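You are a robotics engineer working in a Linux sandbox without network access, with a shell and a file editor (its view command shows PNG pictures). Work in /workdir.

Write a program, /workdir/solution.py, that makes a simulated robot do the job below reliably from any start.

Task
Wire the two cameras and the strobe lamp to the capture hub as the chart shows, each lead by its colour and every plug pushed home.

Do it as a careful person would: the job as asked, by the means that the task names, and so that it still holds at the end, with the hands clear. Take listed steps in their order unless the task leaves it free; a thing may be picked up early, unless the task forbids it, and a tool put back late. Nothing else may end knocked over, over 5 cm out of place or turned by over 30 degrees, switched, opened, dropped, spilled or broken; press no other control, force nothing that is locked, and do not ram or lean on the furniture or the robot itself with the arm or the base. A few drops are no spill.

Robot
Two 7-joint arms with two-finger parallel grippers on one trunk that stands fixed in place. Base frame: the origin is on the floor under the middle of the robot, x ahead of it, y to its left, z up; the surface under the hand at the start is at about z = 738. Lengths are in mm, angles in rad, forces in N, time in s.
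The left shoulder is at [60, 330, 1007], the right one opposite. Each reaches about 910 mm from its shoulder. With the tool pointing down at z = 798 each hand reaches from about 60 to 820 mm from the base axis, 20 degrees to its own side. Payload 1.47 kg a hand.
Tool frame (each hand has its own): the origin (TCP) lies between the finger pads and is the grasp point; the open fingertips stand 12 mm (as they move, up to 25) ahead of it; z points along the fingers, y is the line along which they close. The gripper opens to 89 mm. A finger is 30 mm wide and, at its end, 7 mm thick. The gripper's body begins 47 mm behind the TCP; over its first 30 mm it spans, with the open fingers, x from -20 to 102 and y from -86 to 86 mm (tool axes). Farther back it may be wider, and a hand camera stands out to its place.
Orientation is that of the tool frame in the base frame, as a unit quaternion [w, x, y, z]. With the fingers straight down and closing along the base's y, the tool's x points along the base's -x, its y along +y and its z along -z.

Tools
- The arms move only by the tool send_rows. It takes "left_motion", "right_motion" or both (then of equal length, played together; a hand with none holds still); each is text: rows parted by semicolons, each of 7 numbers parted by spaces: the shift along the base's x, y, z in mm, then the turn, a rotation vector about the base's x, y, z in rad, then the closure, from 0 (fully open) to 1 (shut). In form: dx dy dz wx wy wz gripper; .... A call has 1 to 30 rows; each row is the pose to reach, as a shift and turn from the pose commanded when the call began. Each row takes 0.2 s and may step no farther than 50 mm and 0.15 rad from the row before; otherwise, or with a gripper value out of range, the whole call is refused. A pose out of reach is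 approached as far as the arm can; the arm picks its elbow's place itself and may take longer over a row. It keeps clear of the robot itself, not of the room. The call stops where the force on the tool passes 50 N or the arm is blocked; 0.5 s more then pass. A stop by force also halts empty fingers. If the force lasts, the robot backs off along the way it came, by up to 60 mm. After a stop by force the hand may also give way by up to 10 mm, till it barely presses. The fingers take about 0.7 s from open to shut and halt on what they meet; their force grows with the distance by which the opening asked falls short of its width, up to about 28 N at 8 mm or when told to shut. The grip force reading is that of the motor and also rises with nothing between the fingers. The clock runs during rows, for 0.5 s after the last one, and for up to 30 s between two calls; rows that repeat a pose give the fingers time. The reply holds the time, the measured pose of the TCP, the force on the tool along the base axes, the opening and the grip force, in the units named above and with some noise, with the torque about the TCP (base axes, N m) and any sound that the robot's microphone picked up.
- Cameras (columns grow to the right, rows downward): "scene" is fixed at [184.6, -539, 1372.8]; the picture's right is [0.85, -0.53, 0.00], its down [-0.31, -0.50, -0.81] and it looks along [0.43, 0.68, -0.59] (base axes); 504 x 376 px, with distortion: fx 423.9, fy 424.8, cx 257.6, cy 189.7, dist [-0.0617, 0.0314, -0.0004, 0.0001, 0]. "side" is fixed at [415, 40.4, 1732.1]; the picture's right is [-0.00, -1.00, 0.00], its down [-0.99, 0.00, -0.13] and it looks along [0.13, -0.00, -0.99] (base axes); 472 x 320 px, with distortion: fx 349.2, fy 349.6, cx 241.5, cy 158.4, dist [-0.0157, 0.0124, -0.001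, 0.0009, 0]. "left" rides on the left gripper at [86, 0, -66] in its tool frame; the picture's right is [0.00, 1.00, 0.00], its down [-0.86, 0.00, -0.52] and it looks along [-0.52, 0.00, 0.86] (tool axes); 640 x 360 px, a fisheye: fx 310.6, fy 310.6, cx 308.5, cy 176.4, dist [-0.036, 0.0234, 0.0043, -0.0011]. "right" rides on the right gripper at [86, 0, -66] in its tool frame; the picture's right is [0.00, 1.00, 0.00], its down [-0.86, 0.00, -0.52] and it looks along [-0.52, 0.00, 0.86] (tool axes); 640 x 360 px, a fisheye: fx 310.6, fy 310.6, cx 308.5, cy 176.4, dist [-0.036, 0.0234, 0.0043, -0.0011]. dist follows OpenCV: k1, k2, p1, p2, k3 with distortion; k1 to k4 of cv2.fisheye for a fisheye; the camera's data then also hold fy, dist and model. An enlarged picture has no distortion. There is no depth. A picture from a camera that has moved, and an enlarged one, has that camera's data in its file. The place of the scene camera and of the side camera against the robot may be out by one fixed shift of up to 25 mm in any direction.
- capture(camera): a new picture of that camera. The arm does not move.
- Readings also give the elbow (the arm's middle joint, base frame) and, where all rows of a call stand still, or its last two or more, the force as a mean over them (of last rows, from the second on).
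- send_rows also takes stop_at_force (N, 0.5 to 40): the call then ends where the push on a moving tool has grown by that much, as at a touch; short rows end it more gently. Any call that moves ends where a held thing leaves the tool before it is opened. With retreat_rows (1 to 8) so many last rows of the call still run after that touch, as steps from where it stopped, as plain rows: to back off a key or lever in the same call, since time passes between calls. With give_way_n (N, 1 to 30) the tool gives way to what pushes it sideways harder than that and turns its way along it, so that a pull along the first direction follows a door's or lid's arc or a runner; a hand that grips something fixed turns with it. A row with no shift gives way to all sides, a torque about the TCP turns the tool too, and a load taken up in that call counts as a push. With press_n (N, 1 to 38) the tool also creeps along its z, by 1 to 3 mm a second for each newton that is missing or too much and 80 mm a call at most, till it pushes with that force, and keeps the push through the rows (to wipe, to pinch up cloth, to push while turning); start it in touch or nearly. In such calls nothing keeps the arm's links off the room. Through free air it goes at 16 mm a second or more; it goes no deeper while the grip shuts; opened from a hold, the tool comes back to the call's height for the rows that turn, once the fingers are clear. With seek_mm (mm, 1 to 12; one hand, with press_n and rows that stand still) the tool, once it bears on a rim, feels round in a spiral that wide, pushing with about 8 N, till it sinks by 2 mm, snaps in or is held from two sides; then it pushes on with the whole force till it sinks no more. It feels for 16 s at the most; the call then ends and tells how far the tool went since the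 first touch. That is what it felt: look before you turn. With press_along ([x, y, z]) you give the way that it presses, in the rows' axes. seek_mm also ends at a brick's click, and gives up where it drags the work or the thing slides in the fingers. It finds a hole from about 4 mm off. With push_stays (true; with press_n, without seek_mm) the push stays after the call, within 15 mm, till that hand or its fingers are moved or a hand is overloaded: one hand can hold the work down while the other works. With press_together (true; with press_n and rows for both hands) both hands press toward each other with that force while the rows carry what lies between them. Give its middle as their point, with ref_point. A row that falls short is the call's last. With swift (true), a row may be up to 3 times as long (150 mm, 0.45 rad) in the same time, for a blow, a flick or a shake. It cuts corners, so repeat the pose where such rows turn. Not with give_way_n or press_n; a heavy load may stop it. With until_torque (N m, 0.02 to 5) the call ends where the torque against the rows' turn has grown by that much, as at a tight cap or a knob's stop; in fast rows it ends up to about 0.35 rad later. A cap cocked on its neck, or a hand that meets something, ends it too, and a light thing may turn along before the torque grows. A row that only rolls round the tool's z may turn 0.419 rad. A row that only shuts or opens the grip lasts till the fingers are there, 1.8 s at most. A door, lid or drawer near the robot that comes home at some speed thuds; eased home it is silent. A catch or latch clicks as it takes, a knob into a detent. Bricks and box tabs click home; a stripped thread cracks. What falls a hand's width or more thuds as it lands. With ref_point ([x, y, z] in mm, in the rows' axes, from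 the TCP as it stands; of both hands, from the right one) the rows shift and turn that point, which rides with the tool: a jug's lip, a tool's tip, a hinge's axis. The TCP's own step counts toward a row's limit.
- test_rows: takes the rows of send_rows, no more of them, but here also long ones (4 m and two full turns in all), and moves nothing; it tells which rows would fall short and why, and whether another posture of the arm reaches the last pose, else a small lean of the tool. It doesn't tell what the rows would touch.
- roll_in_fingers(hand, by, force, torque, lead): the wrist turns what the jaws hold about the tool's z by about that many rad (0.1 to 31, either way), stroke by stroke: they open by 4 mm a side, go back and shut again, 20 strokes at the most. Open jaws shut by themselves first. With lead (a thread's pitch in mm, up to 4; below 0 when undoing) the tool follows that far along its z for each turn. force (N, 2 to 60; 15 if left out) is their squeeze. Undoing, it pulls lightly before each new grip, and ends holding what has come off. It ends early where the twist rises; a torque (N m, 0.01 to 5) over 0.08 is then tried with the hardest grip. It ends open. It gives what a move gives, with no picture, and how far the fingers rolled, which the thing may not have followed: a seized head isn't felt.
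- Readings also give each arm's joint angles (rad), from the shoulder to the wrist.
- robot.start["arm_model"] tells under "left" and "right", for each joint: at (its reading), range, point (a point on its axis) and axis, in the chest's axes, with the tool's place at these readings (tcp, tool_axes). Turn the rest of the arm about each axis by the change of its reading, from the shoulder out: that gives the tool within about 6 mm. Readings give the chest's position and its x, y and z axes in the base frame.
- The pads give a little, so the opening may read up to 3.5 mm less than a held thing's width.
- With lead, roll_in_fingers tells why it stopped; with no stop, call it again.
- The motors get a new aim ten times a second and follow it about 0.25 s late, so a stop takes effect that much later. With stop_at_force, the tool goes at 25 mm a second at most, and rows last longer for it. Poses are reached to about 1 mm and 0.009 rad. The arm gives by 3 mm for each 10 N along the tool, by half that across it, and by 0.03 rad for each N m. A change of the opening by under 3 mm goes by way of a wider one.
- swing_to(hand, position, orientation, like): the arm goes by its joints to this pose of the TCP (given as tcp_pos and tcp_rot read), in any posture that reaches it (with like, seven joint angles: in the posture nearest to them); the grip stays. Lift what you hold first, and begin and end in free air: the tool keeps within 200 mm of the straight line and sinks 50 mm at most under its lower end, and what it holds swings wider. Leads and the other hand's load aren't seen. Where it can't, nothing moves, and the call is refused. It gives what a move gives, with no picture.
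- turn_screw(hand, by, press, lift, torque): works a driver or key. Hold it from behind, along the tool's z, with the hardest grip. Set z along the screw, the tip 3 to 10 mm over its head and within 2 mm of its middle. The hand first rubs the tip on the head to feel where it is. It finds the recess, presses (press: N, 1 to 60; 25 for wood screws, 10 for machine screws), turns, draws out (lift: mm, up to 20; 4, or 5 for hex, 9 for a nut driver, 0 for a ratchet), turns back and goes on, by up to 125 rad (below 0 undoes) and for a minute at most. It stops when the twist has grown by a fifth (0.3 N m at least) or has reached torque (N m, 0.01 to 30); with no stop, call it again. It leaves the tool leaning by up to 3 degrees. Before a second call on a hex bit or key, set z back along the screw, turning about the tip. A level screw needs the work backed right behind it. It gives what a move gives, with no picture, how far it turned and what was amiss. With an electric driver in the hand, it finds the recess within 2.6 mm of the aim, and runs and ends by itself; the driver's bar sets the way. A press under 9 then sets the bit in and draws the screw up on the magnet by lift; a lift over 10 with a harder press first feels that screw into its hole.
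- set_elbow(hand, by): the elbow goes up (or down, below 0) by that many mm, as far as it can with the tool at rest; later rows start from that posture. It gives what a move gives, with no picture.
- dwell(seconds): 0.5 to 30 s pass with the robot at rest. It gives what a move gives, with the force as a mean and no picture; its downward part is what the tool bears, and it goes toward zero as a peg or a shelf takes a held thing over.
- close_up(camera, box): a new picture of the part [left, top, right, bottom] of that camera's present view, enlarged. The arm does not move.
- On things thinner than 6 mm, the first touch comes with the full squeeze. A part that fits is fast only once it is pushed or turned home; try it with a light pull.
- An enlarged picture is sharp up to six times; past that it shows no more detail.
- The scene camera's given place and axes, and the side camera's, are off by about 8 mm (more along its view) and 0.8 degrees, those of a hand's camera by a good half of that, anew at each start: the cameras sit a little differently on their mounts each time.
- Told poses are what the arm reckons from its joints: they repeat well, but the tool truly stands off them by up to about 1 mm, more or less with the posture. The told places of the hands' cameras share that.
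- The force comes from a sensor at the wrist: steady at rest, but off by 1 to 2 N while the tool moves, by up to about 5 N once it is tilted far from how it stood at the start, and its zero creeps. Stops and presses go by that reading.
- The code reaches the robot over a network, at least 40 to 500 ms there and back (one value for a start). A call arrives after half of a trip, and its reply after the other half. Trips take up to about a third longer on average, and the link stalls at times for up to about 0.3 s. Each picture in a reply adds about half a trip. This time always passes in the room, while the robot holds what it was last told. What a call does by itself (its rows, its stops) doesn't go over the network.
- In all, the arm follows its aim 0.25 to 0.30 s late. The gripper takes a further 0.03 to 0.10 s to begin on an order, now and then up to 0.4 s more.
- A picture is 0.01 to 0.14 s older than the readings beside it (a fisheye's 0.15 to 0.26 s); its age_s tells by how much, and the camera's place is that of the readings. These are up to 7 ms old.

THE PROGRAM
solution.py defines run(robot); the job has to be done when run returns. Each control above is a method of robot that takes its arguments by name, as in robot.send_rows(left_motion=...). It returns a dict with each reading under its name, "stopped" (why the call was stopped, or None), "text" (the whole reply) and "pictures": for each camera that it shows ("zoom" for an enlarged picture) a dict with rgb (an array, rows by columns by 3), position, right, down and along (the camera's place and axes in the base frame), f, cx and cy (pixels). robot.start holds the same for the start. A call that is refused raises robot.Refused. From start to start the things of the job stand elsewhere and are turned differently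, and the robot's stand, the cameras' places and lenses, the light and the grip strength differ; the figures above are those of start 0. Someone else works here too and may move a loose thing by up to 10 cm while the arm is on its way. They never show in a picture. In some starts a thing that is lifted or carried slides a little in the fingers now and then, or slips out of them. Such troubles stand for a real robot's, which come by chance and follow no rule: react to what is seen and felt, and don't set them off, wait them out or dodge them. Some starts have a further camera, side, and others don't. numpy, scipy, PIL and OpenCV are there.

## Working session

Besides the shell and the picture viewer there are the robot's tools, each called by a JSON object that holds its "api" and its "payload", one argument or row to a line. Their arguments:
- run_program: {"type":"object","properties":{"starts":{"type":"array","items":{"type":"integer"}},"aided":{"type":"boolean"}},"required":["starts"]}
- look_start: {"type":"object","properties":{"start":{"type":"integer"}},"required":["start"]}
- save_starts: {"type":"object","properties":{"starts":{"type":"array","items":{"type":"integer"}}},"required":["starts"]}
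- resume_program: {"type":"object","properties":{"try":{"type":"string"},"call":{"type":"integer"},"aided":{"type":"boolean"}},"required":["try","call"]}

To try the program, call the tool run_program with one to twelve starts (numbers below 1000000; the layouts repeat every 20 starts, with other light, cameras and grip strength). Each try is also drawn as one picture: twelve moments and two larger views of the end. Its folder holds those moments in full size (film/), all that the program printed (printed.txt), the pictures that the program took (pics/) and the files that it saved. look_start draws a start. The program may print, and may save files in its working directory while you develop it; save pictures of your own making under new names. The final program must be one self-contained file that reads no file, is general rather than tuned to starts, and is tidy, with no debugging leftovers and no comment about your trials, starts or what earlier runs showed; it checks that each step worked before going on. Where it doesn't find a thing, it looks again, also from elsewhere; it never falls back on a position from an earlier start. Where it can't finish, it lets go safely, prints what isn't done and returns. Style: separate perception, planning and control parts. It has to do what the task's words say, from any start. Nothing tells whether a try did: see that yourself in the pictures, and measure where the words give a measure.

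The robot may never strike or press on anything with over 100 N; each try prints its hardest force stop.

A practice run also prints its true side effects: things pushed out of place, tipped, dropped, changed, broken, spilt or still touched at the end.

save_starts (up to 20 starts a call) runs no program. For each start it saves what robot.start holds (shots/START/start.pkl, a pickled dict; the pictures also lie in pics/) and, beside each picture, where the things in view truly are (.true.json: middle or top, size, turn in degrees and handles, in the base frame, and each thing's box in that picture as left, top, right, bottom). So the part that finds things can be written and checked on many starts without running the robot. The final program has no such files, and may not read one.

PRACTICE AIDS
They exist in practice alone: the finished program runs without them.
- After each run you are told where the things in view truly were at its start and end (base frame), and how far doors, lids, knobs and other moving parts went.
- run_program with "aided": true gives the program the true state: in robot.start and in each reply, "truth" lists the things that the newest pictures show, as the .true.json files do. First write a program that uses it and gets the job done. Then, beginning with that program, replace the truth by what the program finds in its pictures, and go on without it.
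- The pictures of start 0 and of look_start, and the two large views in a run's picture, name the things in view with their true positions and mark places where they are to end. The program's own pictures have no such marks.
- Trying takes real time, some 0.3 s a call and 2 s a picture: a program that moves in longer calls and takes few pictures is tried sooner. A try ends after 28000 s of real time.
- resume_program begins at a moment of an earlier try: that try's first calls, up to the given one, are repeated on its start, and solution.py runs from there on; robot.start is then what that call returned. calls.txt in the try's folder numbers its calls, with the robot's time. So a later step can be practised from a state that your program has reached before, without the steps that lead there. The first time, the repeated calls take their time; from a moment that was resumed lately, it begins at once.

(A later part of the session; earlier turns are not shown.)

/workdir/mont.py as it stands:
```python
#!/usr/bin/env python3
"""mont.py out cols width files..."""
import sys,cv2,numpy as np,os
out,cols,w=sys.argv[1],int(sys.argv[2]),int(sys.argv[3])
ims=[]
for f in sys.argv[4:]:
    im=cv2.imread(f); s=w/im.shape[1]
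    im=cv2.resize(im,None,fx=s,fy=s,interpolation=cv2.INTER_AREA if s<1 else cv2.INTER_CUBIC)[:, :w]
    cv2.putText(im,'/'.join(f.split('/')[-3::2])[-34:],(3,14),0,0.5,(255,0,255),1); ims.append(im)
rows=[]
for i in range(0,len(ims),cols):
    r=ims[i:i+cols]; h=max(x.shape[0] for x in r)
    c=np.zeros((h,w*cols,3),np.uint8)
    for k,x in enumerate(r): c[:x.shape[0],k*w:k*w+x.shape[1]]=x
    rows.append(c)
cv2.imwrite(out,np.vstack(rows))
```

{"api": "run_program", "payload": {
  "starts": [4]
}}

```text
start 4: the program ran to its end; ended at 1156 s after 555 calls; force stops 0; side effects: none; picture: runs/015_start4/film.png
truly, at the start (base frame, mm): red lead middle [541.0, -14.0, 743.0]; red plug middle [641.0, 5.0, 747.0], turned -93.0 degrees; red plug middle [637.0, -46.0, 747.0], turned -94.0 degrees; green lead middle [498.0, 72.0, 743.0]; green plug middle [593.0, 112.0, 747.0], turned -77.0 degrees; green plug middle [600.0, 65.0, 747.0], turned -82.0 degrees; blue lead middle [546.0, -137.0, 743.0]; blue plug middle [638.0, -94.0, 747.0], turned -79.0 degrees; blue plug middle [647.0, -145.0, 747.0], turned -79.0 degrees; orange lead middle [502.0, -361.0, 743.0]; orange plug middle [599.0, -325.0, 747.0], turned -84.0 degrees; orange plug middle [604.0, -377.0, 747.0], turned -84.0 degrees; yellow lead middle [513.0, -257.0, 743.0]; yellow plug middle [599.0, -203.0, 747.0], turned -73.0 degrees; yellow plug middle [614.0, -252.0, 747.0], turned -73.0 degrees
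truly, at the end (base frame, mm): red lead middle [613.0, 61.0, 764.0]; red plug middle [702.0, 147.0, 778.0], turned -89.0 degrees; red plug middle [702.0, -26.0, 778.0], turned -90.0 degrees; green lead middle [606.0, 60.0, 762.0]; green plug middle [704.0, 103.0, 778.0], turned -90.0 degrees; green plug middle [704.0, 18.0, 778.0], turned -90.0 degrees; blue lead middle [584.0, -235.0, 754.0]; blue plug middle [647.0, -170.0, 749.0], turned -61.0 degrees; blue plug middle [701.0, -242.0, 778.0], turned -91.0 degrees; orange lead middle [624.0, -178.0, 762.0]; orange plug middle [704.0, -70.0, 778.0], turned -90.0 degrees; orange plug middle [704.0, -286.0, 778.0], turned -90.0 degrees; yellow lead middle [621.0, -263.0, 760.0]; yellow plug middle [702.0, -158.0, 778.0], turned -90.0 degrees; yellow plug middle [702.0, -367.0, 778.0], turned -91.0 degrees; marker block middle [559.0, 405.0, 752.0], turned -6.0 degrees
blue camera DATA: the fingers met something beside the orange plug
hub SYNC B: there is no sure way to take the blue plug
hub SYNC B: there is no sure way to take the blue plug
hub SYNC B: there is no sure way to take the blue plug
hub SYNC B: there is no sure way to take the blue plug
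hub SYNC B: there is no sure way to take the blue plug
hub SYNC B: there is no sure way to take the blue plug
hub SYNC B: there is no sure way to take the blue plug
hub SYNC B: there is no sure way to take the blue plug
hub SYNC B: there is no sure way to take the blue plug
hub SYNC B: there is no sure way to take the blue plug
hub SYNC B: there is no sure way to take the blue plug
hub SYNC B: there is no sure way to take the blue plug
hub SYNC B: there is no sure way to take the blue plug
not done: hub SYNC B
```

```bash
cd /workdir/runs/015_start4; cut -c1-175 log.txt | grep -vE "^ (down|closed|guarded|pushed|held|carried)|^   (seat|halt)" | head -64
```

```text
swing left [ 0.2 -0.2 -0.5  2.2 -0.1  1.1 -2.6] [-1.9  0.9  2.   2.2 -0.8  1.5 -2. ]
swing right [ 1.2 -0.8 -1.2  2.2 -0.8  1.4 -2.1] [-1.9  0.9  2.   2.2 -0.8  1.5 -2.1]
table right [ 667.1 -220.4  740.9] 740.2 [-0.8 -0.2  2.7]
rig right [2, 3, 3] [-1.5 -2.7  8.6] [-0.1  0.1 -0.2] [718.5 -70.4 778.3] 0.35
strobe FLASH [(array([-103., -128.]), 15), (array([ -87., -177.]), 15)]
 study right [ -88.9 -176.8    7.6] [17.3 -0.2 -0.4] 1.0 skew 0.0 back 21.0 p 0.00 open 27 lev 2.0 land None 0.0
hub FLASH [(array([-105., -122.]), 60)]
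 study right [-103.5 -123.4    7.5] [58.8 -0.7 -2.5] 1.0 skew -0.38 back 21.0 p 0.00 open 41 lev 2.0 land None 0.0
blue camera SYNC [(array([-62., -20.]), 15), (array([-53., -73.]), 8)]
 study right [-54.2 -70.8   6.9] [10.7  0.3 -0.5] 0.97 skew 0.0 back None p 0.00 open 20 lev 1.2 land None 95.8
 study right [-54.8 -71.2   7.6] [10.7 -0.7  1.3] 0.92 skew 0.0 back None p 0.00 open 20 lev 1.2 land None 94.0
 dragged [-149.1  -88.3  -38. ] [-0.4  0.1  1.2] 8.0
blue camera SYNC [(array([-68., -24.]), 8), (array([-94., -82.]), 8)]
 study right [-95.2 -81.6   6.9] [ 6.   0.3 -3. ] 1.0 skew 0.0 back 21.0 p 0.00 open 27 lev 2.0 land None 0.0
hub SYNC B [(array([-70., -20.]), 45)]
 study right [-70.  -21.2   7.3] [43.8  0.5 -1.2] 0.98 skew 0.0 back 21.0 p 0.00 open 27 lev 2.0 land None 0.0
table left [660.8  60.  740.7] 739.97 [-0.3 -0.1  2.8]
rig left [2, 4, 3] [ 2.6  1.  -8.3] [-0.   0.2 -0.1] [719.2 -70.1 778.1] -0.01
red camera SYNC [(array([-59.,  74.]), 0), (array([-64.,  19.]), -8)]
 study left [-60.8  73.7   7.1] [-3.7  0.5 -2.6] 0.87 skew 0.0 back 21.0 p 0.00 open 27 lev 2.0 land None 0.0
hub SYNC A [(array([-70.,  36.]), -53)]
 study left [-70.2  38.6   7.2] [-52.7   0.7   0.6] 0.98 skew 0.0 back 21.0 p 0.15 open 27 lev 2.0 land None 0.0
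hub DATA A [(array([-103.,  160.]), 0), (array([-103.,  140.]), 7)]
 study left [-104.1  141.9    7. ] [10.4 -0.2 -0.3] 1.0 skew 0.0 back None p 0.00 open 20 lev 1.2 land None 110.0
 study left [-104.1  142.1    6.7] [10.4  0.1  0.9] 0.93 skew 0.0 back None p 0.00 open 20 lev 1.2 land None 106.0
 dragged [-236.3  115.9  -38. ] [-0.3 -0.6  0.7] 3.6
hub DATA A [(array([-122.,  160.]), 0), (array([-152.,  128.]), 7)]
 study left [-151.8  129.4    7.1] [ 9.6 -0.   0.1] 1.0 skew 0.0 back 21.0 p 0.05 open 29 lev 2.0 land [-16.   0.] 32.8
 study left [-152.   129.4    7.6] [ 9.6 -0.1  0.2] 0.83 skew 0.0 back 21.0 p 0.05 open 29 lev 2.0 land [ -0. -16.] 32.8
red camera DATA []
red camera DATA [(array([-117.,  193.]), 52)]
 study left [-117.8  192.4    7. ] [52.2 -0.1  1. ] 0.98 skew 0.0 back None p 0.00 open 20 lev 1.2 land None 118.0
 study left [-118.   192.     7.4] [52.2  0.2  1. ] 0.86 skew 0.0 back None p 0.00 open 20 lev 1.2 land None 118.0
 dragged [-188.6  102.7  -38. ] [ 0.4 -0.3  1.4] 3.6
red camera DATA [(array([-104.,  174.]), 45)]
 study left [-105.5  173.     7. ] [46.1 -0.1  0.1] 1.0 skew 0.0 back None p 0.00 open 20 lev 1.2 land None 122.0
 study left [-105.7  173.     7.8] [46.2 -0.1  0.9] 0.98 skew 0.0 back 21.0 p 0.00 open 24 lev 4.5 land [ 6. -6.] 105.4
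hub DATA B [(array([-104., -253.]), 8), (array([-100., -309.]), 0)]
 study right [-105.7 -253.4    7.6] [ 5.7 -0.6 -0.1] 1.0 skew 0.0 back None p 0.00 open 20 lev 1.2 land None 94.0
 study right [-106.  -253.6    8.3] [ 5.6 -0.4 -0.7] 0.98 skew 0.0 back None p 0.00 open 20 lev 1.2 land None 94.0
 dragged [-186.5 -261.3  -38. ] [-0.1 -0.4  1. ] 8.0
hub DATA B [(array([-135., -260.]), 0), (array([-100., -309.]), 0)]
 study right [-135.8 -256.2    7.5] [ 6.5 -0.6 -0.2] 1.0 skew 0.0 back 29.0 p 0.00 open 29 lev 2.0 land None 16.0
 study right [-135.6 -256.2    7.1] [ 6.5  0.5 -0.5] 0.97 skew 0.0 back 29.0 p 0.00 open 29 lev 2.0 land None 16.0
blue camera DATA [(array([-115., -234.]), -60)]
 study right [-121.4 -233.9    7.8] [-70.3   0.    0. ] 0.99 skew 0.0 back None p 0.00 open 13 lev 1.2 land [ -0. -24.] 960.1
 study right [-121.3 -233.8    7.5] [-70.2   0.1   0.8] 0.99 skew 0.0 back None p 0.00 open 13 lev 1.2 land [-0. -8.] 454.88
TROUBLE blue camera DATA the fingers met something beside the orange plug
blue camera DATA [(array([-118., -230.]), -75)]
 study right [-121.4 -226.8    7.7] [-76.8  -0.1  -0.3] 1.0 skew 0.0 back None p 0.00 open 13 lev 1.2 land [ -0. -34.] 2084.6
 study right [-121.5 -226.9    7.5] [-76.9   0.5  -0.3] 0.99 skew 0.0 back None p 0.00 open 13 lev 1.2 land [-11.  11.] 1578.2
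 dragged [-126.3  -89.1  -38. ] [ -4.1 -12.1   4.7] 3.2
blue camera DATA [(array([ -95., -192.]), -67)]
 study right [ -95.9 -189.7    8. ] [-69.3  -0.2   0.2] 0.95 skew 0.0 back None p 0.00 open 20 lev 1.2 land None 114.0
 study right [ -96.1 -190.1    7.6] [-69.6   1.2  -1.1] 0.91 skew 0.0 back None p 0.00 open 20 lev 1.2 land None 114.0
 dragged [-138.5  -93.7  -38. ] [ 0.2 -0.5  0.9] 3.6
blue camera DATA [(array([ -56., -136.]), -37)]
 study right [ -55.2 -133.2    7.6] [-37.1  -0.3  -0.1] 1.0 skew 0.0 back None p 0.00 open 20 lev 1.2 land None 106.0
 study right [ -56.5 -133.3    7.2] [-37.2  -0.5  -1.9] 0.7 skew 0.0 back None p 0.00 open 20 lev 1.2 land None 102.0
 dragged [-145.2  -65.2  -38. ] [ 0.7 -0.2  1.4] 3.6
blue camera DATA [(array([ -90., -111.]), -45)]
 study right [ -90.2 -108.8    7.2] [-44.3  -0.3  -0.1] 1.0 skew 0.0 back 25.0 p 0.00 open 29 lev 2.0 land [-6.  6.] 34.4
 study right [ -90.5 -108.8    7.8] [-44.5  -0.3  -0.2] 1.0 skew 0.0 back 25.0 p 0.00 open 29 lev 2.0 land [0. 0.] 28.0
inspect strobe FLASH 0.62
```

```bash
cd /workdir/runs/015_start4; cut -c1-175 log.txt | grep -vE "^ (down|closed|guarded|pushed|held|carried)|^   (halt)" | sed -n '65,125p' | grep -v "^   seat.* 1.0$"; python3 /workdir/mont.py /workdir/tmp/m.png 3 530 clutter04* clutter09* clutter11* clutter13* clutter15* clutter17* clutter19* clutter21* clutter23* clutter25* clutter27* clutter29*
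```

```text
inspect strobe FLASH 0.62
inspect blue camera DATA 0.2
inspect blue camera SYNC 1.13
inspect hub FLASH -0.44
   seat [0. 0. 0.] [ 0.3 -0.   0. ] 0.0
inspect hub SYNC B None
   seat [0. 0. 0.] [ 0.3 -0.   0. ] 0.0
inspect hub SYNC B None
   seat [0. 0. 0.] [ 0.3 -0.   0. ] 0.0
inspect hub SYNC B None
inspect hub DATA B -1.19
inspect hub SYNC A -0.22
inspect hub DATA A -0.9
inspect red camera DATA -0.13
inspect red camera SYNC -0.36
hub SYNC B [(array([-74., -32.]), 53)]
 study right [-74.  -33.1   7.1] [51.8 -1.4 -0.4] 1.0 skew -0.12 back None p 0.00 open 20 lev 1.2 land None 134.0
 study right [-74.1 -33.6   6.8] [51.4 -6.5 -3.3] 0.99 skew -0.12 back None p 0.00 open 20 lev 1.2 land None 134.0
 dragged [-157.4 -148.1  -38. ] [ 0.5 -0.4  1.2] 3.2
hub SYNC B [(array([-49., -80.]), 30)]
 study right [-49.9 -81.2   7.5] [29.4 -0.5 -0.2] 0.96 skew 0.0 back None p 0.00 open 20 lev 1.2 land None 130.0
 study right [-50.4 -81.4   6.8] [29.5 -5.4  2. ] 0.99 skew 0.0 back None p 0.00 open 20 lev 1.2 land None 146.0
 dragged [-175.5 -153.2  -38. ] [-0.5  0.4  1. ] 2.7
hub SYNC B [(array([  -9., -174.]), 0)]
 study right [   5.5 -169.3    7.5] [ 2.9 -0.1  0.2] 0.26 skew 0.0 back None p 0.00 open 20 lev 1.2 land None 295.6
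 study right [   6.2 -169.3   11.6] [ 3.1 -1.4  0.3] 0.08 skew 0.0 back None p 0.00 open 20 lev 1.2 land [17. 17.] 221.04
TROUBLE hub SYNC B there is no sure way to take the blue plug
hub SYNC B [(array([  -9., -173.]), 0)]
 study right [   5.6 -169.6    7.5] [ 3.  -0.1  0.1] 0.28 skew 0.0 back None p 0.00 open 20 lev 1.2 land None 214.0
 study right [   9.3 -170.7    6.8] [ 0.1 -9.6 -0.2] 0.08 skew 0.0 back None p 0.00 open 13 lev 1.2 land [17. 17.] 236.77
TROUBLE hub SYNC B there is no sure way to take the blue plug
hub SYNC B [(array([  -9., -174.]), 0)]
 study right [   5.7 -169.2    7.5] [ 3.  -0.1  0.2] 0.28 skew 0.0 back None p 0.00 open 20 lev 1.2 land None 247.6
 study right [   6.7 -169.3   10.5] [ 3.1 -0.7  0.3] 0.08 skew 0.0 back None p 0.00 open 20 lev 1.2 land [17. 17.] 246.58
TROUBLE hub SYNC B there is no sure way to take the blue plug
inspect strobe FLASH 0.62
inspect blue camera DATA 0.43
inspect blue camera SYNC 1.23
inspect hub FLASH -0.86
inspect hub DATA B -1.26
inspect hub SYNC A -0.5
inspect hub DATA A -0.29
inspect red camera DATA -0.52
inspect red camera SYNC -0.49
```

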